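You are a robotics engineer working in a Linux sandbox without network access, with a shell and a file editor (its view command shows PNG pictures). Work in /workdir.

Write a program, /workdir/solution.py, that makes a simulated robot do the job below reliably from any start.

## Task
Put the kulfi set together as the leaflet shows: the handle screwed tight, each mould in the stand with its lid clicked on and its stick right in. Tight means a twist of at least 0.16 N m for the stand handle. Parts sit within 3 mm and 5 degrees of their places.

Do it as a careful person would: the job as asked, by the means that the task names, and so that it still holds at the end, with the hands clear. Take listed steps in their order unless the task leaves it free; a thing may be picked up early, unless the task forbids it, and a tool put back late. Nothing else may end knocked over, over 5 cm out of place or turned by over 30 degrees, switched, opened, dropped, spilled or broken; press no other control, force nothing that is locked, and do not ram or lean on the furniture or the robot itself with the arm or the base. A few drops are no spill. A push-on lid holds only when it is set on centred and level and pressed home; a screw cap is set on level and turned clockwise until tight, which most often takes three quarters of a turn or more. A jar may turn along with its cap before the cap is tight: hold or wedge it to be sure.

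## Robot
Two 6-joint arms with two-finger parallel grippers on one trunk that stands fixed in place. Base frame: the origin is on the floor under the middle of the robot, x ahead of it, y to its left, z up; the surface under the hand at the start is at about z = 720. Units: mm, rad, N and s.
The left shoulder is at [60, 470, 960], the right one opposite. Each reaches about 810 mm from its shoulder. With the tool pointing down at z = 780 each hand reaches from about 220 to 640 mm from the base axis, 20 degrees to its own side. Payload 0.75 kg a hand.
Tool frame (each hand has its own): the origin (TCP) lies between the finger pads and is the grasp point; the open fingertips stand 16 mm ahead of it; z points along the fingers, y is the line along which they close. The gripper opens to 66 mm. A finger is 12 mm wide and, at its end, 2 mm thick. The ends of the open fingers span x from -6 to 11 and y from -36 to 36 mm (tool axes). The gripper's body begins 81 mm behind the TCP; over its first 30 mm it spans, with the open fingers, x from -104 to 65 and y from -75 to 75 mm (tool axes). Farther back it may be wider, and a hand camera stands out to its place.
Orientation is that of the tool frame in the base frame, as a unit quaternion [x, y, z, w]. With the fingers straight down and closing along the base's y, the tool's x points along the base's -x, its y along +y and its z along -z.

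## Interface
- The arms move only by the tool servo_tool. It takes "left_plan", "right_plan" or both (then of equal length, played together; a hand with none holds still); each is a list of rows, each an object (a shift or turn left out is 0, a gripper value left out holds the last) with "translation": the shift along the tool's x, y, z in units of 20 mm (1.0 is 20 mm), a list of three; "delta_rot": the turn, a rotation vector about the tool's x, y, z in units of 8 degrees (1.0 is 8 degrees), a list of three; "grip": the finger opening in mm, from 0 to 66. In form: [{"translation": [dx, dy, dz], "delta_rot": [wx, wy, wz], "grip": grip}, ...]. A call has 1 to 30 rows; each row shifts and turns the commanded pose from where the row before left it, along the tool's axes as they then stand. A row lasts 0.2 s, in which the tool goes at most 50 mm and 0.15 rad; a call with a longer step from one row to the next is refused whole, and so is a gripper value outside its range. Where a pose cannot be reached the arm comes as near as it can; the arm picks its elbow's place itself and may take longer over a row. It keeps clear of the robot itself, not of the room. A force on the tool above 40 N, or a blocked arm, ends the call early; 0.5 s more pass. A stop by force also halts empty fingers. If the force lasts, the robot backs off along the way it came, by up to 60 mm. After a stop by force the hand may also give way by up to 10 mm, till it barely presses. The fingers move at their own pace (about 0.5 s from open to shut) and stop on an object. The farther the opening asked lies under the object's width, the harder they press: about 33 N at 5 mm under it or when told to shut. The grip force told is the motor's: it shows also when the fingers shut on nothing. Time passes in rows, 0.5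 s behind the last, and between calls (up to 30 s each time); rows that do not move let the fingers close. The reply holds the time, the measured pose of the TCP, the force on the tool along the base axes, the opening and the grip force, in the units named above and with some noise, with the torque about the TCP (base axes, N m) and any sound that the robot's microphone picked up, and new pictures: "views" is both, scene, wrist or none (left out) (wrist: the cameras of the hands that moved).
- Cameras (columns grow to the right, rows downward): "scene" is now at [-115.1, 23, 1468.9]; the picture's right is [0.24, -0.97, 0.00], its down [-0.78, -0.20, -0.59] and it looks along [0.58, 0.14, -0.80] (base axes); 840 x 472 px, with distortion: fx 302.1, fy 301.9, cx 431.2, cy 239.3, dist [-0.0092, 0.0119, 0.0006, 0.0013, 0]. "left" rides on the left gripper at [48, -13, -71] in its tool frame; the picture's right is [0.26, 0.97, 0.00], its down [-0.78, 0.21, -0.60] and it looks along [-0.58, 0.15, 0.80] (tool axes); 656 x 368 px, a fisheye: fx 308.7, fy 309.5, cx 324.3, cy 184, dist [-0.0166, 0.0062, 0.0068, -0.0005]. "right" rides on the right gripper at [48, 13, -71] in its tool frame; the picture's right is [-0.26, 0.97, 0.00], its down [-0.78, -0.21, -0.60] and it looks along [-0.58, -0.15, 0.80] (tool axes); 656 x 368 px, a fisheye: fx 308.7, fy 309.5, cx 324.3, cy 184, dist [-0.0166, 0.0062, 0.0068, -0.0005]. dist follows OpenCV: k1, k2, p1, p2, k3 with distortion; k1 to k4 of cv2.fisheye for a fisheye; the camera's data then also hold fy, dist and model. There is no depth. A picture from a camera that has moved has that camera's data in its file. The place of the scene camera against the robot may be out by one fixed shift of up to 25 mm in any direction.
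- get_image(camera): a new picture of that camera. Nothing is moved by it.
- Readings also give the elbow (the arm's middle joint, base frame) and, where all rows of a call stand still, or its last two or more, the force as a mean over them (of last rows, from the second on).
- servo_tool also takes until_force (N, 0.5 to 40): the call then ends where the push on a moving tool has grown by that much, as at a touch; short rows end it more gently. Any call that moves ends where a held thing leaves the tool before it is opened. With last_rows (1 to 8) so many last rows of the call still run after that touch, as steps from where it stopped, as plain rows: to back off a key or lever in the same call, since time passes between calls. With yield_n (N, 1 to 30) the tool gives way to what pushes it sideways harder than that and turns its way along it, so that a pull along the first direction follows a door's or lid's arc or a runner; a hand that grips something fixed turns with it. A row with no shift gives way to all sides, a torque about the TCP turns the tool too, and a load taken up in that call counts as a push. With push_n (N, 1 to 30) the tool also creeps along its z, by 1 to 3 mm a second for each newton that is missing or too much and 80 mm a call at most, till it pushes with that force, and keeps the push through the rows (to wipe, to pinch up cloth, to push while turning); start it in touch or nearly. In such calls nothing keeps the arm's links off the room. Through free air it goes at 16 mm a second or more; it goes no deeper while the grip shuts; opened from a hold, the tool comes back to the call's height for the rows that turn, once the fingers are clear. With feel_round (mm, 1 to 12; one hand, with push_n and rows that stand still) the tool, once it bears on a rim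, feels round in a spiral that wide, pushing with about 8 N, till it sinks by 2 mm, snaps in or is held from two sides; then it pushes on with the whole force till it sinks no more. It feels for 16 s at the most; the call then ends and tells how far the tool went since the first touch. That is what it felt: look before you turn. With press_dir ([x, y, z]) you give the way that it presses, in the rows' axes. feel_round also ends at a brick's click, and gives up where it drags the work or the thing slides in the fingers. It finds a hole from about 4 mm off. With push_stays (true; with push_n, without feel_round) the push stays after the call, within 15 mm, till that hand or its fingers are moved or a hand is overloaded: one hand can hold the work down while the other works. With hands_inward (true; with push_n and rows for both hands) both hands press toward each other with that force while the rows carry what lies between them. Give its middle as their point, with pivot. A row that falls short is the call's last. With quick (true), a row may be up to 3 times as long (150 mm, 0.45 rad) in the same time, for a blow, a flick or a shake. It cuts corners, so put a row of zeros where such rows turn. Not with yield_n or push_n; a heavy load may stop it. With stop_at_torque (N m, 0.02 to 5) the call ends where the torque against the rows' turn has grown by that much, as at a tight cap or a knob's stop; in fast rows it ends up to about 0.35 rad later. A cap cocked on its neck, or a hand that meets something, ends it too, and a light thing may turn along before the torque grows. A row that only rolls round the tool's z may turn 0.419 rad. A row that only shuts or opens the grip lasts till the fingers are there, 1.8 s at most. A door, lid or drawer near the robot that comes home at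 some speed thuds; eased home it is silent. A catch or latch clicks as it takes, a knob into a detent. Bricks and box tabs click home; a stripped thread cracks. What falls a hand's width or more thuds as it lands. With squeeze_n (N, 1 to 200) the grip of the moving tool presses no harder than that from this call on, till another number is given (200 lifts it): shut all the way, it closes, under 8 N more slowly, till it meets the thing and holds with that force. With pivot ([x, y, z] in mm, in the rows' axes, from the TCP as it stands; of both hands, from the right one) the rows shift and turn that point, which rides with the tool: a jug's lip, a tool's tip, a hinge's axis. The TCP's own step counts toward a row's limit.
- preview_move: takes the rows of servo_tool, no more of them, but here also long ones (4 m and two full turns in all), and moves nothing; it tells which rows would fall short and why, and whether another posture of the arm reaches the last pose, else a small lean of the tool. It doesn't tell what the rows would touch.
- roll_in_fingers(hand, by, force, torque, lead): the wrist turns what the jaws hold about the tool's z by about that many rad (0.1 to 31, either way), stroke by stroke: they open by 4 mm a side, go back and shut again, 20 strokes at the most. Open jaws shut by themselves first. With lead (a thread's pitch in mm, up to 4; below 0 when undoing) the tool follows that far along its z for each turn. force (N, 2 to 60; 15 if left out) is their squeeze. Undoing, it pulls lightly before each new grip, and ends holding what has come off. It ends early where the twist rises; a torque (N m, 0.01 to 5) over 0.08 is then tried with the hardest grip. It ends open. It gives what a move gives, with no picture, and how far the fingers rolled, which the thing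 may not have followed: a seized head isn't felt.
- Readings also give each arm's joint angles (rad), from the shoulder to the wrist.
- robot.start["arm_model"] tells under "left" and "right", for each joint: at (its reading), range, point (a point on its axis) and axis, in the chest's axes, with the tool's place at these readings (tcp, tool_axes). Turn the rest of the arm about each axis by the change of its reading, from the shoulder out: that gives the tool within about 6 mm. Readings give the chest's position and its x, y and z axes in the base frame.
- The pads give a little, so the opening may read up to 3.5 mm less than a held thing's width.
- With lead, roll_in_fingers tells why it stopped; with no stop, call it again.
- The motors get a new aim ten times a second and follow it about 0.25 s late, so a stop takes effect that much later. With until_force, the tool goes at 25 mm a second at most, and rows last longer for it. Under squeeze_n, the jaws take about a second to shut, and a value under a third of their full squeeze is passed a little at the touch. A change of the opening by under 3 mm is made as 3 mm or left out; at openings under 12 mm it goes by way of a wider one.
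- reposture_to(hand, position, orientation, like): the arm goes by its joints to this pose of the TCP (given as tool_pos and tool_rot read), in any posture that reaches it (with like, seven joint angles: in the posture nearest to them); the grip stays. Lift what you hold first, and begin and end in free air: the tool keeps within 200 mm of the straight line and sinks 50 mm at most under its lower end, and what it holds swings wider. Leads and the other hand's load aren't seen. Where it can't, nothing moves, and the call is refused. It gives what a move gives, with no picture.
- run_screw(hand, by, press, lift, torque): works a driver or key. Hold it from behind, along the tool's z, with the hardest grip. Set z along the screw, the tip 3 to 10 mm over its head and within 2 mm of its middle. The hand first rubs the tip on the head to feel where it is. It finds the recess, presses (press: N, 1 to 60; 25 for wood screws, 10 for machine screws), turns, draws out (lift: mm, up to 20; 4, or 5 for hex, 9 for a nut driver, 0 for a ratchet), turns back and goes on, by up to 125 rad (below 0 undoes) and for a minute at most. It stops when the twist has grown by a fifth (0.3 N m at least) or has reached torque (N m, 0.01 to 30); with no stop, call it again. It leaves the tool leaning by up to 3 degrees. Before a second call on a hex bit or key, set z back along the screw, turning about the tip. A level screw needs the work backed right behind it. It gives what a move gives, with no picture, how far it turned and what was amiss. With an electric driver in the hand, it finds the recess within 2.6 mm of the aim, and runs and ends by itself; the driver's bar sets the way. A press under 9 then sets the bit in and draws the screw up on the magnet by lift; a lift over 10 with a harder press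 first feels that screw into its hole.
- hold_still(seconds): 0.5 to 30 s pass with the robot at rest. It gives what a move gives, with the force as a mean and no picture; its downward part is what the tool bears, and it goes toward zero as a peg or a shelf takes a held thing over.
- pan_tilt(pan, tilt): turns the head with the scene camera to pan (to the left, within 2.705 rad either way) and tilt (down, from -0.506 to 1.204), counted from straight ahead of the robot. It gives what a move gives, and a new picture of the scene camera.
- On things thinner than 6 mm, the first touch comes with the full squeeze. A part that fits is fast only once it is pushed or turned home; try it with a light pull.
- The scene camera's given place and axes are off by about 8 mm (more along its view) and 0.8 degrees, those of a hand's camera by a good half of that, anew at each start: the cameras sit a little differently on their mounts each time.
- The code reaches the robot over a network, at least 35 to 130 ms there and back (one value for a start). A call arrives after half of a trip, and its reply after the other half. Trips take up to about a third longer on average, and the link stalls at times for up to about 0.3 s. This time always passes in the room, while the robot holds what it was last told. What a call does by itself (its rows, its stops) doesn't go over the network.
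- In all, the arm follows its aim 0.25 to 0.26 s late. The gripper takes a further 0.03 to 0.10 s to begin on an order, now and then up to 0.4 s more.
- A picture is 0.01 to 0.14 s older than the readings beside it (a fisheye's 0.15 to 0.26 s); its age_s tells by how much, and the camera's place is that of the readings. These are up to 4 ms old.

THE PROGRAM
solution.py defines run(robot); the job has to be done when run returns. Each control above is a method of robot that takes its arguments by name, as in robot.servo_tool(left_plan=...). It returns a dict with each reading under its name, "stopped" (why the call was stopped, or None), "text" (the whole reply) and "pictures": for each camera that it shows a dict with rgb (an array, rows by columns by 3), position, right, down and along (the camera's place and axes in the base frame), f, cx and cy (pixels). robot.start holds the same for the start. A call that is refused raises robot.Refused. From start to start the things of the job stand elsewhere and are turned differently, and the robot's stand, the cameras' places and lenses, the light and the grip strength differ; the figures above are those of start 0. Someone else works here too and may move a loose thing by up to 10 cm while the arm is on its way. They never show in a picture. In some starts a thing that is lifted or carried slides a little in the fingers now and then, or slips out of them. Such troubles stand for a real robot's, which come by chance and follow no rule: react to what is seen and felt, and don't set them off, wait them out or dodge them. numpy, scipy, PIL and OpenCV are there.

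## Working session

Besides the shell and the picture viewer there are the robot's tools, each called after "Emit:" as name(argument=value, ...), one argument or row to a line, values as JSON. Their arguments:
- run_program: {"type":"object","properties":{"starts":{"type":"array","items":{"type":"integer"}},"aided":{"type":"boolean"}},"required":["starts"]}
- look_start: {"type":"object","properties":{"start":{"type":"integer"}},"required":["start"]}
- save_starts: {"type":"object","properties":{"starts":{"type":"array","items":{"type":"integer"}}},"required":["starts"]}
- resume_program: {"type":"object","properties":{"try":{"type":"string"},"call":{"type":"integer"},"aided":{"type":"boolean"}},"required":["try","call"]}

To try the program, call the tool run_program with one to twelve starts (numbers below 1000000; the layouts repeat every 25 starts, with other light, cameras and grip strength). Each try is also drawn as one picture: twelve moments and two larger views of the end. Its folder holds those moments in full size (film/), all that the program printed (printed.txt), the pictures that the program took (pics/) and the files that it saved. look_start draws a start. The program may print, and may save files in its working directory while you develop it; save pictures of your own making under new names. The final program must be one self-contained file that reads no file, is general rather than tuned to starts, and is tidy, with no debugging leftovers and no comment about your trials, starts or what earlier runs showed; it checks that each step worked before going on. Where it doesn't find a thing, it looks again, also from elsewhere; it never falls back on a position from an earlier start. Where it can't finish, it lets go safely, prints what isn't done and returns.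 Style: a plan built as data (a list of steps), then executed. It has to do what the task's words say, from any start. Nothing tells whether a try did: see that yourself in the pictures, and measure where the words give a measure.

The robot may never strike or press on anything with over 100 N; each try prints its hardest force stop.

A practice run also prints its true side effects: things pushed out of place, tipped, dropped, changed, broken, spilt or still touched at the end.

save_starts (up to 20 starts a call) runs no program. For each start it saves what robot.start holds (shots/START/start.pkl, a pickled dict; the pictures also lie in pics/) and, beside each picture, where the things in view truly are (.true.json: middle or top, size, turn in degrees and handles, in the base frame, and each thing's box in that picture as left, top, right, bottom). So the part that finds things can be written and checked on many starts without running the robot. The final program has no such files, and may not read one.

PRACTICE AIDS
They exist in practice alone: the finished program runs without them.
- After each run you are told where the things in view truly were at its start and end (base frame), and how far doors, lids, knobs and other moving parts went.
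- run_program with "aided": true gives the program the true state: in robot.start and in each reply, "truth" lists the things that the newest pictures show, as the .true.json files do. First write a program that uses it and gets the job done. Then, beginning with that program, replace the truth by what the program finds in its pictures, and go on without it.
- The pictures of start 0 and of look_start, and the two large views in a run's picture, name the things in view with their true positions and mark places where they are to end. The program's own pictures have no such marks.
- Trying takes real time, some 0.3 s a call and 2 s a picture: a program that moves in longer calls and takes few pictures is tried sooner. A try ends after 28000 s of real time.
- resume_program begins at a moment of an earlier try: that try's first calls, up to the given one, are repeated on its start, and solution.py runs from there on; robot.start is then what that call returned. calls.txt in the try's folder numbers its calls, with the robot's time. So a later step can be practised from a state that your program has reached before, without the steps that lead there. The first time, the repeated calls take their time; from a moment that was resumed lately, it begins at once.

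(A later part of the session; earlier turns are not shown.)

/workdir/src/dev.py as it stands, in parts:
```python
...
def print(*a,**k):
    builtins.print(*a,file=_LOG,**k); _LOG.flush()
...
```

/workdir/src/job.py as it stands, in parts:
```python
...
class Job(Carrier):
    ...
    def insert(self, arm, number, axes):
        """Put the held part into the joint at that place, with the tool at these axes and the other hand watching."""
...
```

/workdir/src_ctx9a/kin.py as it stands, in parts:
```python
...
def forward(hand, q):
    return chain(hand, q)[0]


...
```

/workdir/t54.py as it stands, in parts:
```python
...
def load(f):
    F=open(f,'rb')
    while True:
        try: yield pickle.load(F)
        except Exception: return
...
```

```bash
cd /workdir && cat src/eyes.py src/dev.py src/exp17.py mk.sh; cat src/parts.py
```

```text
from room import *  #dev
# ---------------------------------------------------------------- keeping track with the hand cameras

# Doubt about a pose, in its parent's axes: three shifts and three turns.
SLID = np.array([1.0, 1.0, 0.01, 1e-4, 1e-4, 0.03])
IN_FINGERS = np.array([1.0, 0.3, 1.0, 0.012, 0.03, 0.012])
LOOSE = np.array([1.0, 1.0, 1.0, 0.015, 0.015, 1e-4])
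SET_IN = np.array([0.6, 0.6, 2.0, 0.01, 0.01, 1e-4])


class Bench:
    """The arms, the things before them and what has been heard."""

    def __init__(self, robot):
        self.robot, self.world, self.heard = robot, World(), ""
        self.inventory = [Thing(self.world, kind) for kind in KINDS for _ in range(kind.count)]
        self.stand, self.handle = self.inventory[:2]
        self.arms = [Arm(robot, self.world, hand, self.read) for hand in HANDS]
        self.finger_views, self.just_seen = dict.fromkeys(HANDS, 0), set()
        for arm in self.arms:
            arm.stay()

    def read(self, reply):
        for arm in self.arms:
            arm.read(reply)
        self.heard += str(reply.get("heard") or "")
        self.dev_read(reply)  #dev

    def other(self, arm):
        return self.arms[1 - self.arms.index(arm)]

    def holder(self):
        return next((arm for arm in self.arms if arm.held), None)

    @property
    def free_arms(self):
        return [arm for arm in self.arms if not arm.held]

    @property
    def missing(self):
        return [thing for thing in self.inventory if not thing.found]

    @property
    def things(self):
        """The things whose places are known."""
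        return [t for t in self.inventory if t.found and (self.stand.found or not t.rides_on(self.stand.frame))]

    def space(self, arm=None, without=(), balls=()):
        """The things that stay where they are and, given an arm, the other arm; over all that may be anywhere."""
        riding = [t for t in self.things if arm and t.rides_on(arm.tool)]
        balls = [*balls] + [arm_cloud(a.hand, a.joints, a.width) for a in self.arms if arm and a is not arm]
        unsure = [max(apply(t.at, t.kind.cloud)[:, 2].max(), TABLE_Z + t.kind.height) + 25 for t in self.inventory
                  if t.kind.support and not (t.seen and t in self.things)]
        return Space([t for t in self.things if t not in without and t not in riding], balls, max([TABLE_Z] + unsure))

    def blockers(self, camera, thing):
        back = inv(camera)
        hands = [(shape, back @ arm.at, 1.0) for arm in self.arms for shape in (finger_solids(round(arm.width)), BODY)
                 if shape is not BODY or np.linalg.norm(arm.camera.at[:3, 3] - camera[:3, 3]) > 1]
        others = [(t.kind.shape, back @ t.at, 0.3) for t in self.things if t is not thing]
        return hands + [(PLATFORM, back, 0.0)] + others

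    def recognise(self, picture, camera, thing, extra=0.0):
        """Take in where a picture shows a thing: True, False if it is not there, None if it cannot tell."""
        T, J, cov = self.world.expect(camera, thing.frame)
        tries, fewest_edges = (8, 120) if thing.kind is STAND else (4, 22)
        fit = locate(picture, thing.kind.shape, T, cov, self.blockers(camera.at, thing), tries)
        if not fit or fit.count < fewest_edges:
            return None
        found = camera.at @ fit.T
        twin = any(np.linalg.norm(found[:3, 3] - t.at[:3, 3]) < 2 * thing.kind.radius
                   for t in self.things if t.kind is thing.kind and t is not thing)
        good = bool(fit.support - fit.luck > thing.kind.support + extra and fit.surprise < 30 and not twin)
        self.dev_fit(picture, thing, fit, good, T, cov, camera)  #dev
        if good:
            thing.seen = True
            self.just_seen.add(thing)
            self.world.learn(J, cov, difference(fit.T, T), fit.information)
        return good

    def search(self, picture, camera, thing):
        """Like recognise, with more and more doubt about the place while the thing is not found."""
        seen = self.recognise(picture, camera, thing)
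        for scale in (3, 10):
            if seen is False:
                cov = self.world.cov.copy()
                self.doubt(thing, scale)
                seen = bool(self.recognise(picture, camera, thing, 0.04))
                if not seen:
                    self.world.cov = cov
        return seen

    def doubt(self, thing, scale=1.0):
        held = isinstance(thing.frame.parent, Tool)
        flat = thing.frame.parent is self.world.table and (thing.kind is not STICK or lies(thing.at))
        thing.frame.loosen(scale * (IN_FINGERS if held else SLID if flat else LOOSE), thing.kind.grip_height)

    def look(self, arm, *wanted):
        """Take a picture with a hand camera; tells for each wanted thing whether it was seen."""
        picture = Picture(self.robot.get_image(camera=arm.hand)["pictures"][arm.hand])
        self.dev_picture(picture, arm)  #dev
        if self.finger_views[arm.hand] < 4 and arm.width > 60:
            self.finger_views[arm.hand] += 1
            T, J, cov = self.world.expect(arm.camera, arm.tool)
            fit = locate(picture, finger_edges(arm.width), T, cov, [])
            if fit and fit.support > 0.6:
                self.world.learn(J, cov, difference(fit.T, T), fit.information)
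        seen = {}
        for thing in sorted(self.things, key=lambda t: (t.kind is not STAND, t not in wanted)):
            if thing in wanted:
                seen[thing] = self.search(picture, arm.camera, thing)
            elif thing.kind.support and np.linalg.norm(thing.at[:3, 3] - arm.camera.at[:3, 3]) < 400:
                self.recognise(picture, arm.camera, thing, 0.03)
        self.dev_looked(arm, wanted)  #dev
        return [seen.get(thing) for thing in wanted]
import pickle,time
np.set_printoptions(precision=2,suppress=True,linewidth=170)
TRUE_KINDS={'kulfi stand':STAND,'kulfi mould':MOULD,'kulfi stick':STICK,'mould lid':LID,'stand handle':HANDLE}
class Counted:
    def __init__(s,r,n=0): s.r=r; s.n=n; s.start=r.start; s.Refused=r.Refused; s.truth=r.start.get('truth'); s.t=0
    def __getattr__(s,k):
        if k.startswith('__') or k=='r': raise AttributeError(k)
        f=getattr(s.r,k)
        def g(**a):
            s.n+=1; r=f(**a); s.t=r.get('time',s.t)
            if r.get('pictures'): s.truth=r.get('truth'); pickle.dump(dict(n=s.n,truth=s.truth),_DUMP); s.pic=list(r['pictures'].values())[0]
            return r
        return g
    def __getstate__(s): return dict(n=s.n)
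def _names(): return {id(v):k for k,v in globals().items() if (isinstance(v,type) and v.__module__==Counted.__module__) or isinstance(v,Kind)}
def checkpoint(L,name):
    N=_names()
    class P(pickle.Pickler):
        def persistent_id(s,o): return N.get(id(o))
    if L.table_view: L.table_view.maps=None
    if name in ('s07','s09','s11','s16'): L.robot.get_image(camera='scene')
    P(open('%s_%d.ck'%(name,L.robot.n),'wb')).dump(L); print('  CHECKPOINT',name,'call',L.robot.n,'t',L.robot.t)
def restore(robot,path):
    class U(pickle.Unpickler):
        def persistent_load(s,k): return globals()[k]
    L=U(open(path,'rb')).load(); L.robot.__init__(robot,L.robot.n); return L
DEV={}
def dev_job(j): return j
def dev_read(s,r):
    x={k:v for k,v in r.items() if not k.startswith(('left','right','chest','head')) and k not in('stopped','text','time','truth','pictures')}
    if x: print('  EXTRA',s.robot.n,x)
def dev_move(A,d,rest):
    f=sys._getframe(2); pickle.dump(dict(d,n=A.robot.n,t=A.robot.t,q=A.tool.q,a=solve(A.hand,A.aim),rest=rest,by=f.f_code.co_name,free=f.f_locals.get('free'),held=A.held and A.held.kind.name,F=np.r_[A.force,A.moment],w=A.width),_DUMP)
def dev_picture(s,P,arm):
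    DEV['im']=cv2.resize(P.rgb[...,::-1],None,fx=2,fy=2,interpolation=cv2.INTER_CUBIC); DEV['out']=[]
def dev_fit(s,P,t,f,good,T,cov,camera):
    back=inv(camera.at)
    bl=[(('finger',round(a.width)),back@a.at,1.0) for a in s.arms]+[('body',back@a.at,1.0) for a in s.arms if a.camera is not camera]+[(o.kind.name,back@o.at,0.3) for o in s.things if o is not t]
    pickle.dump(dict(n=s.robot.n,hand=camera.parent.hand,kind=t.kind.name,id=s.inventory.index(t),T=T,cov=cov,bl=[(a,b.astype(np.float32),c) for a,b,c in bl],fit=f.T,good=good,held=isinstance(t.frame.parent,Tool),on=t.rides_on(s.stand.frame),cam=camera.at,seen=t.seen,sup=f.support,count=f.count,luck=f.luck,sur=f.surprise),_DUMP); _DUMP.flush()
    DEV['out'].append((t,good,'%s%s n%d s%.2f-%.2f x%.0f'%(t.kind.name,'' if good else '!!',f.count,f.support,f.luck,f.surprise)))
    uv=P.project(apply(f.T,f.line.points))
    for p,g in zip(uv,f.share.sum(1)>0.4): cv2.circle(DEV['im'],tuple(np.round(((p+0.5)*2-0.5)*16).astype(int)),10,((0,255,0) if good else (0,255,255)) if g else (0,0,255),-1,cv2.LINE_AA,4)
def dev_looked(s,arm,wanted):
    h=arm.hand if arm else 'scene'
    cv2.imwrite('o%04d_%s.jpg'%(s.robot.n,h),DEV['im'],[1,80])
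    print('  look',s.robot.n,h,'; '.join(x for t,g,x in DEV['out'] if t in wanted or t.kind is STAND),'|',' '.join(x.replace(' ',',') for t,g,x in DEV['out'] if t not in wanted and t.kind is not STAND and not g))
def true(s,t):
    c=apply(t.at,t.kind.height/2*UP); L=[x for x in s.robot.truth or [] if TRUE_KINDS.get(x['name']) is t.kind]
    if not L: return None
    x=min(L,key=lambda x:np.linalg.norm(np.array(x['centre'])-c)); return 'TRUE',x['centre'],x['yaw'],x['tilt'],x['foot_top_z'],'est',c.round(1).tolist(),round(float(np.degrees(np.arccos(min(1,t.at[2,2])))),1)
def state(s,A,tag):
    print(tag,'t',s.robot.t,'tcp',A.at[:3,3],'F',A.force,'M',A.moment,'w',A.width,'lag',(A.lag()*1e3).round(0))
def dev_release(s,arm): pass
for f in (dev_release,dev_read,dev_picture,dev_fit,dev_looked,true,state): setattr(Bench,f.__name__,f)
import builtins,sys,io
_LOG=open('log.txt','w'); _DUMP=open('fits.pkl','wb')
def print(*a,**k):
    builtins.print(*a,file=_LOG,**k); _LOG.flush()
_run=run
def run(robot):
    try: _run(robot)
    finally:
        L=open('log.txt').read().split('\n')
        builtins.print('\n'.join([l[:130] for l in L if l.startswith(('TROUBLE','Not done','The kulfi','NO SNAP'))][:7]))
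_DONE=set()
def dev_release(J,arm):
    stage=sum(not J.loose(k) for k in (HANDLE,MOULD,LID))
    if stage>=2 and stage not in _DONE and arm.width>EMPTY:
        _DONE.add(stage)
        arm.move(shifted(arm.at,(35 if stage==2 else 55)*UP),step=5.0,free=False); print('PROVOKED',stage,J.robot.n)
Bench.dev_release=dev_release
#!/bin/bash
# mk.sh [dev [expN]]
cd /workdir; ./build.sh kin cam fit shapes parts world spot arm room eyes moves survey carry job "$@"
from shapes import *  #dev
MOULD_HEIGHT, LID_HEIGHT, STICK_HEIGHT, HANDLE_HEIGHT = 89.6, 22.1, 114.0, 128.4
LID_DECK, LID_OVERLAP, STICK_SHOULDER = 14.2, 10.7, 75.0
LEAFLET_SLOPE = 0.65


def mould_shape():
    s = Shape()
    s.cone(12.5, 0, 21.85, MOULD_HEIGHT, ANY, count=10)
    s.circle(21.85, MOULD_HEIGHT, DARKER)
    s.circle(20.3, MOULD_HEIGHT, LIGHTER)
    s.circle(12.5, 0, count=16)
    return s


def lid_shape():
    s = Shape()
    s.lathe([(25.45, 0), (24.75, LID_DECK)], LESS_ORANGE)
    s.circle(24.75, LID_DECK, count=36)
    s.cone(8.6, LID_DECK, 8.6, LID_HEIGHT)
    s.circle(8.6, LID_DECK, count=20)
    s.circle(8.6, LID_HEIGHT, count=20)
    s.circle(4.7, LID_HEIGHT, MORE_ORANGE, count=16)
    return s


def stick_shape():
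    s = Shape()
    s.lathe([(1.7, 0), (2.8, 3.5)], LESS_GREEN)
    s.cone(2.8, 3.5, 2.94, STICK_SHOULDER, LESS_GREEN, count=18)
    s.lathe([(6.36, STICK_SHOULDER), (6.5, 110.3), (4.9, STICK_HEIGHT)], LESS_GREEN)
    return s


def handle_shape():
    s = Shape()
    s.lathe([(12.9, 0), (12.9, 3.2), (9.0, 16)], ANY)
    s.cone(9.0, 16, 5.0, 21.5)
    s.circle(9.0, 16, DARKER, count=24)
    s.circle(5.0, 21.5, LIGHTER, count=12)
    s.cone(5.0, 21.5, 4.9, 108, ANY, count=14)
    s.lathe([(9.4, 108.1), (13.6, 111.2), (13.6, 124.5), (11, HANDLE_HEIGHT)], LIGHTER)
    return s


def block_shape():
    """The block that the sticks stand in, long along its x."""
    s = Shape()
    s.hull(box((-100, 100), (-30, 30), (0, 40)))
    for y in (-30, -10, 10, 30):
        s.line((-105, y, 40), (105, y, 40))
    return s


def leaflet_shape():
    """The leaflet, with the middle of its lower edge at the origin, leaning back along its x."""
    s = Shape()
    for z in np.linspace(0, 270, 14):
        s.line((LEAFLET_SLOPE * z, -240, z), (LEAFLET_SLOPE * z, 240, z))
    return s
```

```bash
cd /workdir && for s in 94 113 99 101 88 48; do echo "== $s"; grep -n "TROUBLE\|PROVOKED" runs/039_start$s/log.txt | head -12 | cut -c1-170; done; ls runs/039_start48/*.ck | head -40
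```

```text
== 94
61:TROUBLE 61 t 107.1 set the handle on the stand: stopped in row 4 (left hand): the force on the tool passed its limit at 40 N (the readings are from after the stop); th
94:TROUBLE 79 t 129.2 set the handle on the stand: stopped in row 4 (left hand): the force on the tool passed its limit at 40 N (the readings are from after the stop); th
125:TROUBLE 96 t 150.0 set the handle on the stand: stopped in row 4 (left hand): the force on the tool passed its limit at 40 N (the readings are from after the stop); t
156:TROUBLE 113 t 171.4 set the handle on the stand: stopped in row 5 (left hand): the force on the tool passed its limit at 40 N (the readings are from after the stop); 
725:PROVOKED 2 492
741:TROUBLE 502 t 831.5 click lid 3 on: the mould does not sit in its place
752:TROUBLE 506 t 840.8 put mould 4 in the stand: the lid does not sit in its place
831:TROUBLE 559 t 931.2 click lid 2 on: stopped in row 6 (left hand): the held thing left the tool; the commanded pose is now the measured one
876:TROUBLE 617 t 1072.9 find all the parts: a lid cannot be found
915:TROUBLE 670 t 1207.4 find all the parts: a lid cannot be found
953:TROUBLE 722 t 1339.5 find all the parts: a lid cannot be found
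992:TROUBLE 775 t 1478.7 find all the parts: a lid cannot be found
== 113
328:PROVOKED 2 399
336:TROUBLE 408 t 700.5 click lid 3 on: the lid does not sit in its place
511:PROVOKED 3 609
519:TROUBLE 619 t 1025.0 put stick 3 in: the lid does not sit in its place
525:TROUBLE 620 t 1025.0 click lid 4 on: the lid does not sit in its place
531:TROUBLE 623 t 1033.9 click lid 3 on: the lid does not sit in its place
537:TROUBLE 625 t 1041.3 click lid 2 on: the lid does not sit in its place
572:TROUBLE 670 t 1118.0 click lid 2 on: stopped in row 6 (right hand): the held thing left the tool; the commanded pose is now the measured one
601:TROUBLE 752 t 1298.2 click lid 3 on: the lid is not where it was left
608:TROUBLE 799 t 1417.5 find all the parts: a lid cannot be found
614:TROUBLE 843 t 1527.4 find all the parts: a lid cannot be found
620:TROUBLE 888 t 1643.7 find all the parts: a lid cannot be found
== 99
61:TROUBLE 63 t 111.9 set the handle on the stand: stopped in row 7 (right hand): the force on the tool passed its limit at 40 N (the readings are from after the stop); t
652:PROVOKED 2 459
666:TROUBLE 468 t 782.3 click lid 4 on: the mould does not sit in its place
672:TROUBLE 469 t 782.3 put mould 4 in the stand: the lid does not sit in its place
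679:TROUBLE 471 t 790.3 put mould 4 in the stand: the lid does not sit in its place
812:TROUBLE 564 t 930.6 click lid 3 on: stopped in row 4 (left hand): the held thing left the tool; the commanded pose is now the measured one
848:TROUBLE 614 t 1057.7 find all the parts: a lid cannot be found
878:TROUBLE 658 t 1165.9 find all the parts: a lid cannot be found
907:TROUBLE 702 t 1269.6 find all the parts: a lid cannot be found
935:TROUBLE 745 t 1371.3 find all the parts: a lid cannot be found
== 101
305:PROVOKED 2 370
315:TROUBLE 381 t 656.2 click lid 3 on: the mould does not sit in its place
324:TROUBLE 385 t 667.9 put mould 4 in the stand: the lid does not sit in its place
364:TROUBLE 432 t 744.4 click lid 2 on: stopped in row 6 (left hand): the held thing left the tool; the commanded pose is now the measured one
438:TROUBLE 549 t 959.8 click lid 4 on: the lid does not sit in its place
455:TROUBLE 566 t 983.5 click lid 3 on: stopped in row 6 (right hand): the held thing left the tool; the commanded pose is now the measured one
568:PROVOKED 3 742
576:TROUBLE 751 t 1330.7 put stick 3 in: the lid does not sit in its place
582:TROUBLE 755 t 1338.6 click lid 4 on: the lid is not where it was left
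590:TROUBLE 801 t 1465.4 find all the parts: a lid cannot be found
597:TROUBLE 845 t 1582.7 find all the parts: a lid cannot be found
605:TROUBLE 889 t 1699.4 find all the parts: a lid cannot be found
== 88
59:TROUBLE 61 t 117.2 set the handle on the stand: stopped in row 6 (right hand): the force on the tool passed its limit at 40 N (the readings are from after the stop); t
612:PROVOKED 2 433
627:TROUBLE 443 t 745.0 click lid 3 on: the mould does not sit in its place
641:TROUBLE 451 t 765.0 put mould 4 in the stand: the lid does not sit in its place
653:TROUBLE 457 t 777.3 put mould 4 in the stand: the lid does not sit in its place
723:TROUBLE 506 t 851.5 click lid 1 on: the lid has swung in the fingers
770:TROUBLE 537 t 898.0 click lid 2 on: the lid did not come between the fingers
847:TROUBLE 619 t 1078.0 click lid 3 on: the lid does not go in
919:TROUBLE 669 t 1159.2 click lid 4 on: the lid does not go in
929:TROUBLE 675 t 1165.1 click lid 4 on: the mould does not sit in its place
941:TROUBLE 683 t 1178.2 put mould 4 in the stand: the lid could not be fitted the way it was held
1185:PROVOKED 3 842
== 48
278:TROUBLE 345 t 591.0 click lid 2 on: the lid does not go in
331:PROVOKED 2 396
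340:TROUBLE 407 t 690.7 click lid 3 on: the mould does not sit in its place
348:TROUBLE 409 t 690.7 put mould 4 in the stand: the lid does not sit in its place
390:TROUBLE 459 t 767.2 click lid 2 on: stopped in row 7 (left hand): the held thing left the tool; the commanded pose is now the measured one
400:TROUBLE 514 t 897.8 find all the parts: a lid cannot be found
408:TROUBLE 562 t 1002.1 find all the parts: a lid cannot be found
416:TROUBLE 610 t 1108.2 find all the parts: a lid cannot be found
424:TROUBLE 658 t 1217.1 find all the parts: a lid cannot be found
runs/039_start48/s00_2.ck
runs/039_start48/s00_345.ck
runs/039_start48/s00_407.ck
runs/039_start48/s00_409.ck
runs/039_start48/s00_459.ck
runs/039_start48/s00_514.ck
runs/039_start48/s00_562.ck
runs/039_start48/s00_610.ck
runs/039_start48/s00_658.ck
runs/039_start48/s01_24.ck
runs/039_start48/s02_76.ck
runs/039_start48/s03_130.ck
runs/039_start48/s04_161.ck
runs/039_start48/s05_192.ck
runs/039_start48/s06_253.ck
runs/039_start48/s06_407.ck
runs/039_start48/s06_409.ck
runs/039_start48/s07_287.ck
runs/039_start48/s08_324.ck
runs/039_start48/s08_346.ck
runs/039_start48/s08_445.ck
runs/039_start48/s09_369.ck
```

```bash
cd /workdir && sed -n 372,392p runs/039_start48/log.txt | cut -c1-200; cat > t55.py <<'E'
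import pickle,sys,numpy as np
sys.path.insert(0,'src')
from kin import *
np.set_printoptions(precision=2,suppress=True,linewidth=170)
d,a,b=sys.argv[1],int(sys.argv[2]),int(sys.argv[3])
f=open(d+'/fits.pkl','rb')
while True:
    try: x=pickle.load(f)
    except Exception: break
    if 'aims' in x and a<=x['n']<=b:
        print(x['n'],x['hand'],x['by'],x['held'],'from',forward(x['hand'],x['q0'])[:3,3],'aims',[forward(x['hand'],q)[:3,3].round(0).tolist() for q in x['aims']],'to',forward(x['hand'],x['q'])[:3,3],x['w'])
E
python3 t55.py runs/039_start48 445 460; sed -n 445,462p runs/039_start48/calls.txt | cut -c1-260
```

```text
    lower -8 [ 0.72 -1.86 -9.18] [1.8 1.6 3. ]
    lower -14 [  1.09  -0.32 -15.36] [2.2 0.3 3.3]
    lower -23 [ -0.73  -0.89 -25.28] [1.1 2.3 2. ]
    lower -36 [  0.9   -0.72 -35.16] [0.6 1.1 4.3]
    lower -45.8 [  0.79   0.54 -44.69] [1.1 0.6 4.7]
  look 444 right stand n307 s0.74-0.05 x1; mould n108 s0.83-0.10 x1 | mould!!,n49,s0.22-0.08,x4
  look 445 left stand n394 s0.66-0.00 x2; mould n111 s0.45-0.04 x1 | mould!!,n48,s0.23-0.00,x5
   ('TRUE', [327.0, -45.0, 773.0], 111.0, 0, [728.0, 818.0], 'est', [331.4, -50.3, 772.7], 0.2)
FITTED mould 0 [-0.68 -0.08  0.31] [-0. -0.] t 743.9
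  CHECKPOINT s08 call 445 t 743.9
CHOOSE lid left lean 0 pick 1.0 all 1.0
  look 448 left stand n178 s0.67-0.05 x4; lid n134 s0.76-0.00 x5 | mould!!,n44,s0.12-0.10,x1
  look 450 left stand n153 s0.68-0.04 x7; lid n135 s0.73-0.00 x7 | mould!!,n31,s0.16-0.13,x10
  look 452 left stand n136 s0.67-0.04 x5; lid n115 s0.63-0.04 x2 | mould!!,n22,s0.13-0.16,x4
    miss [-0.2 -1.1 -2.5]
    miss [ 0.8 -0.3  0.4]
  look 456 left stand n204 s0.66-0.03 x7; lid n99 s0.60-0.11 x1 | mould!!,n24,s0.20-0.14,x7
  EXTRA 458 {'heard': 'thud, thud', 'stopped in row 7 (left hand)': 'the held thing left the tool; the commanded pose is now the measured one'}
TROUBLE 459 t 767.2 click lid 2 on: stopped in row 7 (left hand): the held thing left the tool; the commanded pose is now the measured one
  CHECKPOINT s00 call 459 t 767.2
the lid has slipped out of the fingers
446 left track None from [139.36  42.6  963.68] aims [[288.0, 100.0, 926.0], [313.0, 106.0, 914.0], [313.0, 106.0, 914.0]] to [307.45 111.15 906.3 ] 65.5
447 left grip None from [307.45 111.15 906.3 ] aims [] to [308.15 110.01 906.55] 36.5
449 left track None from [308.15 110.01 906.55] aims [[307.0, 104.0, 890.0], [308.0, 103.0, 881.0], [308.0, 101.0, 871.0]] to [309.95 104.05 867.74] 36.5
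451 left track None from [309.95 104.05 867.74] aims [[309.0, 99.0, 862.0], [309.0, 98.0, 853.0], [309.0, 96.0, 844.0]] to [311.09 100.23 840.07] 36.5
453 left creep None from [311.09 100.23 840.07] aims [[309.0, 95.0, 841.0]] to [310.14  99.44 837.2 ] 36.5
454 left grip None from [310.14  99.44 837.2 ] aims [] to [310.04  99.36 837.15] 15.7
455 left track lid from [310.04  99.36 837.15] aims [[315.0, 91.0, 864.0], [315.0, 91.0, 872.0], [315.0, 92.0, 881.0]] to [309.42 101.65 858.36] 15.7
457 right track None from [329.31 -71.77 871.46] aims [[342.0, -519.0, 1015.0], [320.0, -545.0, 1023.0], [320.0, -545.0, 1023.0]] to [ 317.02 -544.86 1017.1 ] 61.5
460 left grip None from [295.47 113.98 871.72] aims [] to [294.91 113.89 871.42] 20.9
445 744.4 s get_image
446 749.4 s servo_tool
447 750.4 s servo_tool
448 750.5 s get_image
449 752.7 s servo_tool
450 752.8 s get_image
451 754.8 s servo_tool
452 754.9 s get_image
453 756.2 s servo_tool
454 757.2 s servo_tool
455 759.0 s servo_tool
456 759.1 s get_image
457 763.8 s servo_tool
458 766.4 s servo_tool
459 767.2 s reposture_to
460 768.2 s servo_tool
461 770.8 s servo_tool
462 772.5 s servo_tool
```

```bash
cd /workdir && grep -n "hanging\|TROUBLE\|STAND\|^down" runs/039_start94/log.txt | head -32 | cut -c1-260; grep -m1 "passed its limit" runs/039_start94/log.txt
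```

```text
29:STAND [589.54  35.03] [-212.5    56.94   -0.79] 15.0 ['mould']
48:hanging z 12.7 tilt [ 3.3 -3.4] lag 0.006 t 98.8 tcp [585.22  38.24 806.18] F [ 17.5 -12.8 -10.3] M [ 0.07  0.07 -0.07] w 7.1 lag [ -6. -17.  11.   2.  -1.  -5.]
53:hanging z 0.3 tilt [-0.1 -0.1] lag 0.029 t 103.2 tcp [573.96  44.9  793.65] F [ 15.2 -13.1  -5.6] M [0.16 0.08 0.06] w 7.1 lag [  7. -17.  12.  -1.   2.   6.]
55:down t 103.2 tcp [573.96  44.9  793.65] F [ 15.2 -13.1  -5.6] M [0.16 0.08 0.06] w 7.1 lag [  7. -17.  12.  -1.   2.   6.]
61:TROUBLE 61 t 107.1 set the handle on the stand: stopped in row 4 (left hand): the force on the tool passed its limit at 40 N (the readings are from after the stop); the commanded pose is now the measured one
64:STAND [577.81  41.36] [-212.5    56.94   -0.79] 15.0 []
81:hanging z 17.0 tilt [ 0.9 -1.4] lag 0.001 t 121.0 tcp [576.71  42.98 811.93] F [-19.2  15.3  -3.3] M [-0.08 -0.16 -0.1 ] w 7.1 lag [-5. 15. -8.  1.  1. -2.]
86:hanging z 0.2 tilt [-0.1 -0. ] lag -0.008 t 125.3 tcp [565.34  49.06 794.81] F [ 17.1 -15.   -4.7] M [ 0.    0.18 -0.11] w 7.1 lag [ -4. -19.  16.  -3.  -5.   7.]
88:down t 125.3 tcp [565.34  49.06 794.81] F [ 17.1 -15.   -4.7] M [ 0.    0.18 -0.11] w 7.1 lag [ -4. -19.  16.  -3.  -5.   7.]
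94:TROUBLE 79 t 129.2 set the handle on the stand: stopped in row 4 (left hand): the force on the tool passed its limit at 40 N (the readings are from after the stop); the commanded pose is now the measured one
97:STAND [567.73  47.07] [-212.5    56.94    0.79] 15.0 []
112:hanging z 14.4 tilt [ 0.5 -1.1] lag -0.001 t 141.9 tcp [567.54  48.82 809.33] F [-19.3  14.7  -4.2] M [-0.15 -0.09 -0.08] w 7.1 lag [ 5. 15. -7.  1.  1. -5.]
117:hanging z 0.6 tilt [-0.4 -0.1] lag 0.015 t 146.1 tcp [556.17  53.86 795.25] F [ 16.7 -13.8  -3.9] M [0.11 0.04 0.07] w 7.1 lag [  7. -14.   7.  -6.   8.   9.]
119:down t 146.1 tcp [556.17  53.86 795.25] F [ 16.7 -13.8  -3.9] M [0.11 0.04 0.07] w 7.1 lag [  7. -14.   7.  -6.   8.   9.]
125:TROUBLE 96 t 150.0 set the handle on the stand: stopped in row 4 (left hand): the force on the tool passed its limit at 40 N (the readings are from after the stop); the commanded pose is now the measured one
128:STAND [558.13  51.21] [-173.87   46.59   -0.52] 15.0 []
143:hanging z 16.7 tilt [ 1.8 -1.5] lag 0.002 t 163.0 tcp [556.59  52.36 810.55] F [-8.9  7.7 -4.6] M [ 0.01 -0.04  0.06] w 7.1 lag [  4.  16. -13.  -0.   5.   2.]
148:hanging z 0.4 tilt [ 0.  -0.2] lag 0.001 t 167.3 tcp [542.04  61.18 794.12] F [ 15.1 -13.7  -5.5] M [0.1  0.04 0.05] w 7.1 lag [  7. -11.   1.  -0.  11.   5.]
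150:down t 167.3 tcp [542.04  61.18 794.12] F [ 15.1 -13.7  -5.5] M [0.1  0.04 0.05] w 7.1 lag [  7. -11.   1.  -0.  11.   5.]
156:TROUBLE 113 t 171.4 set the handle on the stand: stopped in row 5 (left hand): the force on the tool passed its limit at 40 N (the readings are from after the stop); the commanded pose is now the measured one
159:STAND [544.41  58.68] [-140.06   37.53   -0.52] 15.0 []
179:hanging z 15.5 tilt [ 2.2 -1.4] lag -0.003 t 188.3 tcp [542.21  61.32 808.77] F [-10.1   6.4  -7.3] M [-0.08 -0.13  0.06] w 7.1 lag [ 5.  4. -9. -2.  3.  4.]
183:hanging z 12.7 tilt [-0.7  1.9] lag -0.001 t 196.4 tcp [404.76 101.3  805.81] F [ 10.2  -8.4 -11.8] M [0.15 0.1  0.04] w 7.1 lag [ -6. -15.  11.  -6.  -5.  10.]
186:hanging z -0.3 tilt [-0.2 -0.2] lag -0.010 t 199.1 tcp [403.02 102.65 792.87] F [-9.6 12.  10.7] M [ 0.27  0.21 -0.18] w 7.1 lag [ -7.  16. -15.   3.  -8.  -4.]
188:down t 199.1 tcp [403.02 102.65 792.87] F [-9.6 12.  10.7] M [ 0.27  0.21 -0.18] w 7.1 lag [ -7.  16. -15.   3.  -8.  -4.]
439:STAND [404.06  96.28] [ 0.    0.   -1.83] 15.0 []
456:hanging z 15.7 tilt [ 3.2 -3.8] lag -0.004 t 517.1 tcp [404.46  96.67 909.4 ] F [ -5.3   5.6 -11.1] M [-0.21 -0.17 -0.01] w 26.5 lag [  4.   1. -10.  -0.   2.   0.]
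459:hanging z 10.4 tilt [0.2 1.3] lag -0.000 t 519.9 tcp [403.79  98.18 904.11] F [  9.8 -11.2  -9.5] M [-0.01 -0.04  0.09] w 26.5 lag [  5. -16.   8.  -2.  -3.   6.]
462:hanging z 16.9 tilt [0.8 3. ] lag -0.000 t 522.8 tcp [405.64  95.25 910.7 ] F [  2.   -1.2 -11.8] M [-0.14 -0.06  0.13] w 26.5 lag [ -5. -16.  -0.  -1.  -7.   7.]
465:hanging z 10.9 tilt [2. 2.] lag 0.001 t 525.6 tcp [404.31  97.55 904.83] F [ 11.1 -11.8  -9.3] M [ 0.03 -0.05  0.07] w 26.5 lag [ -6. -15.   6.  -0.   1.   4.]
468:hanging z 15.4 tilt [1.5 1.4] lag -0.000 t 528.4 tcp [405.93  97.08 909.39] F [  3.1  -3.7 -12.6] M [-0.07 -0.14  0.12] w 26.5 lag [ -5. -12.  -9.  -3.   2.   7.]
471:hanging z 0.7 tilt [ 2.2 -0.9] lag -0.001 t 531.4 tcp [403.26  99.39 894.6 ] F [-0.5  1.1 10. ] M [ 0.16  0.21 -0.11] w 26.5 lag [-10.  11.  14.   4. -27.  -6.]
  EXTRA 55 {'stops so far': '1, the hardest at 40 N', 'stopped in row 4 (left hand)': 'the force on the tool passed its limit at 40 N (the readings are from after the stop); the commanded pose is now the measured one'}
```

```bash
cd /workdir && cat src/kin.py | sed -n 60,156p; cat src/survey.py
```

```text
    return np.array([[c, -s, 0], [s, c, 0], [0, 0, 1]])


def align(a, b):
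    """The shortest turn that takes direction a to direction b."""
    axis = np.cross(a, b)
    return rot(axis * np.arctan2(np.linalg.norm(axis), a @ b) / max(np.linalg.norm(axis), 1e-12))


def pose(p=(0, 0, 0), R=np.eye(3)):
    T = np.eye(4)
    T[:3, :3], T[:3, 3] = R, p
    return T


def inv(T):
    return pose(-T[:3, :3].T @ T[:3, 3], T[:3, :3].T)


def apply(T, points):
    return np.asarray(points, float) @ T[:3, :3].T + T[:3, 3]


def nudge(T, d):
    """T shifted by d[:3] and turned about its own origin by d[3:], both in the outer axes."""
    return pose(T[:3, 3] + d[:3], rot(d[3:]) @ T[:3, :3])


def shifted(T, offset):
    return pose(T[:3, 3] + offset, T[:3, :3])


def difference(A, B):
    """The d for which nudge(B, d) is A."""
    return np.r_[A[:3, 3] - B[:3, 3], rotvec(A[:3, :3] @ B[:3, :3].T)]


def lies(T):
    return T[2, 2] < 0.5


def hand_axes(heading, lean):
    """Tool axes with the fingers down, leaning by lean toward heading; the camera trails."""
    return rot_z(heading) @ rot_y(-lean) @ DOWN


# ---------------------------------------------------------------- arm kinematics

def chain(hand, q):
    """Tool pose, joint points and joint axes; q counts as on the right arm."""
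    R1 = rot_z(q[0])
    R2 = R1 @ rot_y(q[1])
    R3 = R2 @ rot_y(q[2])
    R4 = R3 @ rot_z(q[3])
    R5 = R4 @ rot_y(q[4])
    shoulder = SHOULDER[hand]
    elbow = shoulder + R2 @ UPPER_ARM
    wrist = elbow + R3[:, 2] * FOREARM
    tool = pose(wrist + R5[:, 2] * WRIST_TO_TCP, R5 @ rot_z(q[5]))
    points = np.array([shoulder, shoulder, elbow, wrist, wrist, wrist])
    axes = np.array([UP, R1[:, 1], R1[:, 1], R3[:, 2], R4[:, 1], R5[:, 2]])
    return tool, points, axes


def forward(hand, q):
    return chain(hand, q)[0]


def jacobian(hand, q):
    tool, points, axes = chain(hand, q)
    return np.vstack([np.cross(axes, tool[:3, 3] - points).T, axes.T])


def wrist_reach(hand, T):
    return np.linalg.norm(T[:3, 3] - WRIST_TO_TCP * T[:3, 2] - SHOULDER[hand])


def solve(hand, T):
    """Joint angles that come nearest to a tool pose, with the elbow up and the wrist unflipped."""
    w = T[:3, 3] - WRIST_TO_TCP * T[:3, 2] - SHOULDER[hand]
    upper, offset = np.linalg.norm(UPPER_ARM), np.arctan2(UPPER_ARM[0], UPPER_ARM[2])
    c = np.clip((w @ w - upper ** 2 - FOREARM ** 2) / (2 * upper * FOREARM), -1, 1)
    bend = np.arccos(c)
    q1 = np.arctan2(w[1], w[0])
    q2 = np.arctan2(np.hypot(w[0], w[1]), w[2]) - np.arctan2(FOREARM * np.sin(bend), upper + FOREARM * c) - offset
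    q3 = bend + offset
    W = (rot_z(q1) @ rot_y(q2 + q3)).T @ T[:3, :3]
    return np.array([q1, q2, q3, np.arctan2(W[1, 2], W[0, 2]), np.arccos(np.clip(W[2, 2], -1, 1)),
                     np.arctan2(W[2, 1], -W[2, 0])])


def inverse(hand, T, reach=FULL_REACH):
    """Joint angles for a tool pose, or None if it is out of reach."""
    if wrist_reach(hand, T) > reach:
        return None
    q = solve(hand, T)
    return q if np.all((q > Q_LOW) & (q < Q_HIGH)) else None
from moves import *  #dev
# ---------------------------------------------------------------- finding the things

HEAD_TILT = 0.9
HEAD_DOUBT = np.repeat([14.0, 0.012], 3)
HIDDEN_STRIP = np.array([70.0, 0.0, 0.0])
SEARCH_PLACES = [(210, 280), (330, 250), (560, 250), (210, 50), (480, 0), (330, 480), (560, 480), (680, 100)]


class Survey(Hands):
    def __init__(self, robot):
        super().__init__(robot)
        self.head = self.table_view = self.table_top = None
        self.places = table_grid((300, 600), (-400, 400), 4)
        self.stand_views = dict.fromkeys(HANDS, 0)

    def beyond_table(self, points):
        """By how many pixels points lie outside the table top as the head camera sees it."""
        return (self.table_view.pixels(points) @ self.table_top[:, :2].T + self.table_top[:, 2]).max(1)

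    def on_table(self, point, radius):
        return self.beyond_table(point + radius * spokes(12)).max() < 0

    def view_from_head(self):
        self.park_both()
        if self.head is None:
            self.read(self.robot.pan_tilt(pan=0.0, tilt=HEAD_TILT))
        picture = Picture(self.robot.get_image(camera="scene")["pictures"]["scene"])
        self.head = self.head or Frame(self.world, None, picture.given, HEAD_DOUBT)
        self.table_view = Overview(picture, self.head, self.places)
        self.table_top = self.table_view.table_top()
        grid = table_grid((150, 1000), (-800, 800), 4)
        self.places = grid[np.minimum(self.beyond_table(grid), self.beyond_table(grid + HIDDEN_STRIP)) < 15]
        return self.table_view

    def overviews(self):
        """Views of the table: from the head, then from the hands at one place after the other."""
        yield self.view_from_head()
        for x, y in SEARCH_PLACES:
            for arm in self.free_arms:
                with suppress(NoWay):
                    self.watch(arm, np.array([x, y * np.sign(SHOULDER[arm.hand][1]), TABLE_Z]))
                    picture = Picture(self.robot.get_image(camera=arm.hand)["pictures"][arm.hand])
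                    yield Overview(picture, arm.camera, self.places)

    def note(self, view, thing, T):
        """Take in that a view shows a thing at T."""
        T = shifted(T, -TABLE_Z * UP)
        if thing is self.stand:
            alike = [T @ pose(R=rot_z(k * np.pi / 2)) for k in range(4)]
            T = max(alike, key=lambda turned_on: turned_on[:3, 0] @ thing.frame.T[:3, 0])
        tilt = 0.03 if thing.kind is STICK else 1e-3
        turn = 0.07 if lies(T) else 0.04 if thing is self.stand else 1e-4
        thing.frame.reset(self.world.table, T, (300, 300, 0.05, tilt, tilt, turn), thing.kind.grip_height)
        X, J, cov = self.world.expect(view.camera, thing.frame)
        offset = thing.kind.grip_height * X[:3, 2]
        ray = unit(X[:3, 3] + offset)
        across = (np.eye(3) - np.outer(ray, ray)) @ carried(offset)[:3] / 3.0
        self.world.learn(J, cov, np.zeros(6), across.T @ across)
        thing.found, thing.seen = True, not thing.kind.support

    def explained(self, view, kind, T):
        """Whether what looks like a thing of that kind at T is a part of one that is already known."""
        eye, point = view.camera.at[:3, 3], apply(T, [kind.grip_height * UP])
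        parts = [t for t in self.things if t.kind.support and t is not self.stand]
        solids = [(t.kind.shape, shifted(t.at, -eye), 4.0) for t in parts]
        on_stand = self.stand.found and np.abs(apply(inv(self.stand.at), T[:3, 3])[:2]).max() < PLATE
        return bool(kind.support and (on_stand or hidden_by(solids, 1.3 * (point - eye))[0]))

    def calibrate(self):
        """Learn the errors of each arm and its camera by looking at the stand from several sides."""
        for arm in sorted(self.arms, key=lambda arm: span(arm, self.stand.at[:3, 3])):
            while self.stand_views[arm.hand] < 3:
                self.stand_views[arm.hand] += 1
                self.inspect(self.stand, arm)
                self.try_elsewhere()
                if min(self.stand_views.values()) == 3:
                    self.spent_sights.clear()

    def adopt(self, view, thing, hits):
        """Take a thing to be at the best of the poses that nothing else explains and, seen from near, fit its edges."""
        for hit in list(hits):
            if not thing.found and not self.explained(view, thing.kind, hits[hit]):
                self.note(view, thing, hits.pop(hit))
                print("  spot", thing.kind.name, hit, self.true(thing))  #dev
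                if view.camera is not self.head and not thing.seen:
                    thing.found = bool(self.recognise(view.picture, view.camera, thing, 0.04))

    def survey(self):
        """Look for all that is not seen yet, in one view after the other, and make sure of each with a hand camera."""
        views = self.overviews()
        while (kinds := {thing.kind for thing in self.inventory if not thing.seen}) and (view := next(views, None)):
            hits = {kind: dict(enumerate(view.spot_all(kind.looks, self.places, kind.count + 4))) for kind in kinds}
            while True:
                for thing in sorted(self.missing, key=lambda thing: thing is self.handle):
                    self.adopt(view, thing, hits[thing.kind])
                unsure = next((thing for thing in self.things if not thing.seen), None)
                if not unsure:
                    break
                with suppress(NoWay):
                    self.inspect(unsure)
                unsure.found = unsure.seen
                if self.stand.seen:
                    self.calibrate()
```

```bash
cd /workdir; cat ck.py | head -30; cat dry.py | head -90; cat sub.py
```

```text
import pickle,glob,numpy as np,solution as S,builtins
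from solution import *
print=builtins.print; S.print=print
class Nil:
    start={}; Refused=Exception
def ck(path):
    J=restore(Nil(),glob.glob(path)[0]); return J
"""offline dry run of the planning with a perfect arm and no pictures"""
import sys,time,pickle,traceback,io,contextlib
import numpy as np
import solution as S
from solution import *
from t14 import truth
class Fake:
    class Refused(Exception): pass
    def __init__(s,n):
        s.start=pickle.load(open(f'shots/{n}/start.pkl','rb')); s.start['truth']=list({(t['name'],tuple(t['centre'])):t for m in (n%25,n%25+25,n%25+50) for t in truth(m)}.values()); s.t=0
        s.aim={h:forward(h,read_joints(s.start,h)) for h in HANDS}; s.w=dict.fromkeys(HANDS,66.); s.q={h:solve(h,s.aim[h]) for h in HANDS}; s.rolls=0
    def reply(s,**k):
        r=dict(stopped=None,time=round(s.t,1)); r.update(k)
        for h in HANDS:
            T,P,_=chain(h,s.q[h]); r.update({h+'_tool_pos':T[:3,3],h+'_tool_rot':Rotation.from_matrix(T[:3,:3]).as_quat(),h+'_joint angles':np.insert(s.q[h]*MIRROR[h],2,0),h+'_elbow':P[2],h+'_gripper_width':s.w[h],h+'_force':[0,0,0],h+'_moment':[0,0,0.5*(s.rolls>=2)]})
        return r
    def reposture_to(s,hand,**k): s.aim[hand]=forward(hand,s.q[hand]); s.t+=1; return s.reply()
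    def get_image(s,camera): return dict(pictures={camera:s.start['pictures'][camera]})
    def pan_tilt(s,**k): return s.reply()
    def servo_tool(s,**k):
        for h in HANDS:
            for r in k.get(h+'_plan',[]):
                w=np.radians(8)*np.array(r.get('delta_rot',[0,0,0.])); assert np.linalg.norm(w)<0.15 or (np.abs(w[:2]).max()<1e-6 and not any(r['translation'])),r
                s.aim[h]=s.aim[h]@pose(20*np.array(r['translation']),rot(w)); g=gravity_torques(h,s.q[h]); a=solve(h,s.aim[h])-SAG_PER_LOAD*g; F=FRICTION+FRICTION_PER_LOAD*abs(g); s.q[h]=np.clip(s.q[h],a-F,a+F); s.t+=0.2
                if 'grip' in r:
                    s.w[h]=r['grip']
                    if r['grip']==0:
                        p=forward(h,s.q[h])[:3,3]; t=min(s.J.things,key=lambda t:np.linalg.norm(apply(t.at,t.kind.grip_height*UP)-p)); s.w[h]=t.kind.grip_width-1
        s.t+=0.6
        if 'stop_at_torque' in k:
            s.rolls+=1
            if s.rolls>=2: s.J.handle.frame.T[2,3]=HUB_TOP; return s.reply(stopped='torque')
        return s.reply(heard='snap')
def look(s,arm,*w):
    s.robot.r.pics=getattr(s.robot.r,'pics',0)+1
    for t in w: t.seen=True
    return [True]*len(w)
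def spot(s,look,places,count=8):
    out=[]
    for t in R.start['truth']:
        k={**TRUE_KINDS,'stick block':BLOCK,'leaflet':LEAFLET}.get(t['name'])
        if k and look is k.looks[0]:
            T=pose([*t['centre'][:2],720],rot_z(np.radians(t['yaw']+90*(k is LEAFLET))))@pose([-96*(k is LEAFLET),0,0])@look.rest; out.append((0.9,T))
    return out or [(0.9,pose([760,0,720]))]*(look is LEAFLET.looks[0])
Overview.spot=spot; import builtins; S.print=print=builtins.print; run=S._run
Bench.look=look; Bench.dev_read=lambda s,r:None; S.checkpoint=lambda *a:None
init=Job.__init__
def init2(s,r): init(s,r); r.r.J=s
Job.__init__=init2
for n in map(int,sys.argv[1:]):
    R=Fake(n); t=time.time(); o=io.StringIO()
    with contextlib.redirect_stdout(o):
        try: run(R)
        except Exception as e: print('FAIL',repr(e)); print(''.join('FAIL '+l+'\n' for l in traceback.format_exc().split('\n')[-12:] if 'File' in l))
    print('==',n,'cpu %.0f robot %.0f pics %d'%(time.time()-t,R.t,getattr(R,'pics',0)))
    print(' | '.join(l.replace('CHOOSE ','').replace('lean ','').replace('pick ','').replace('put ','').replace('left','L').replace('right','R') for l in o.getvalue().split('\n') if l.startswith(('CHOOSE','STAND','FAIL','TROUBLE','Not done'))))
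def sub(f,*pairs):
    s=open('/workdir/src/'+f).read()
    for a,b in pairs:
        assert a in s,(f,a)
        s=s.replace(a,b)
    open('/workdir/src/'+f,'w').write(s)
```

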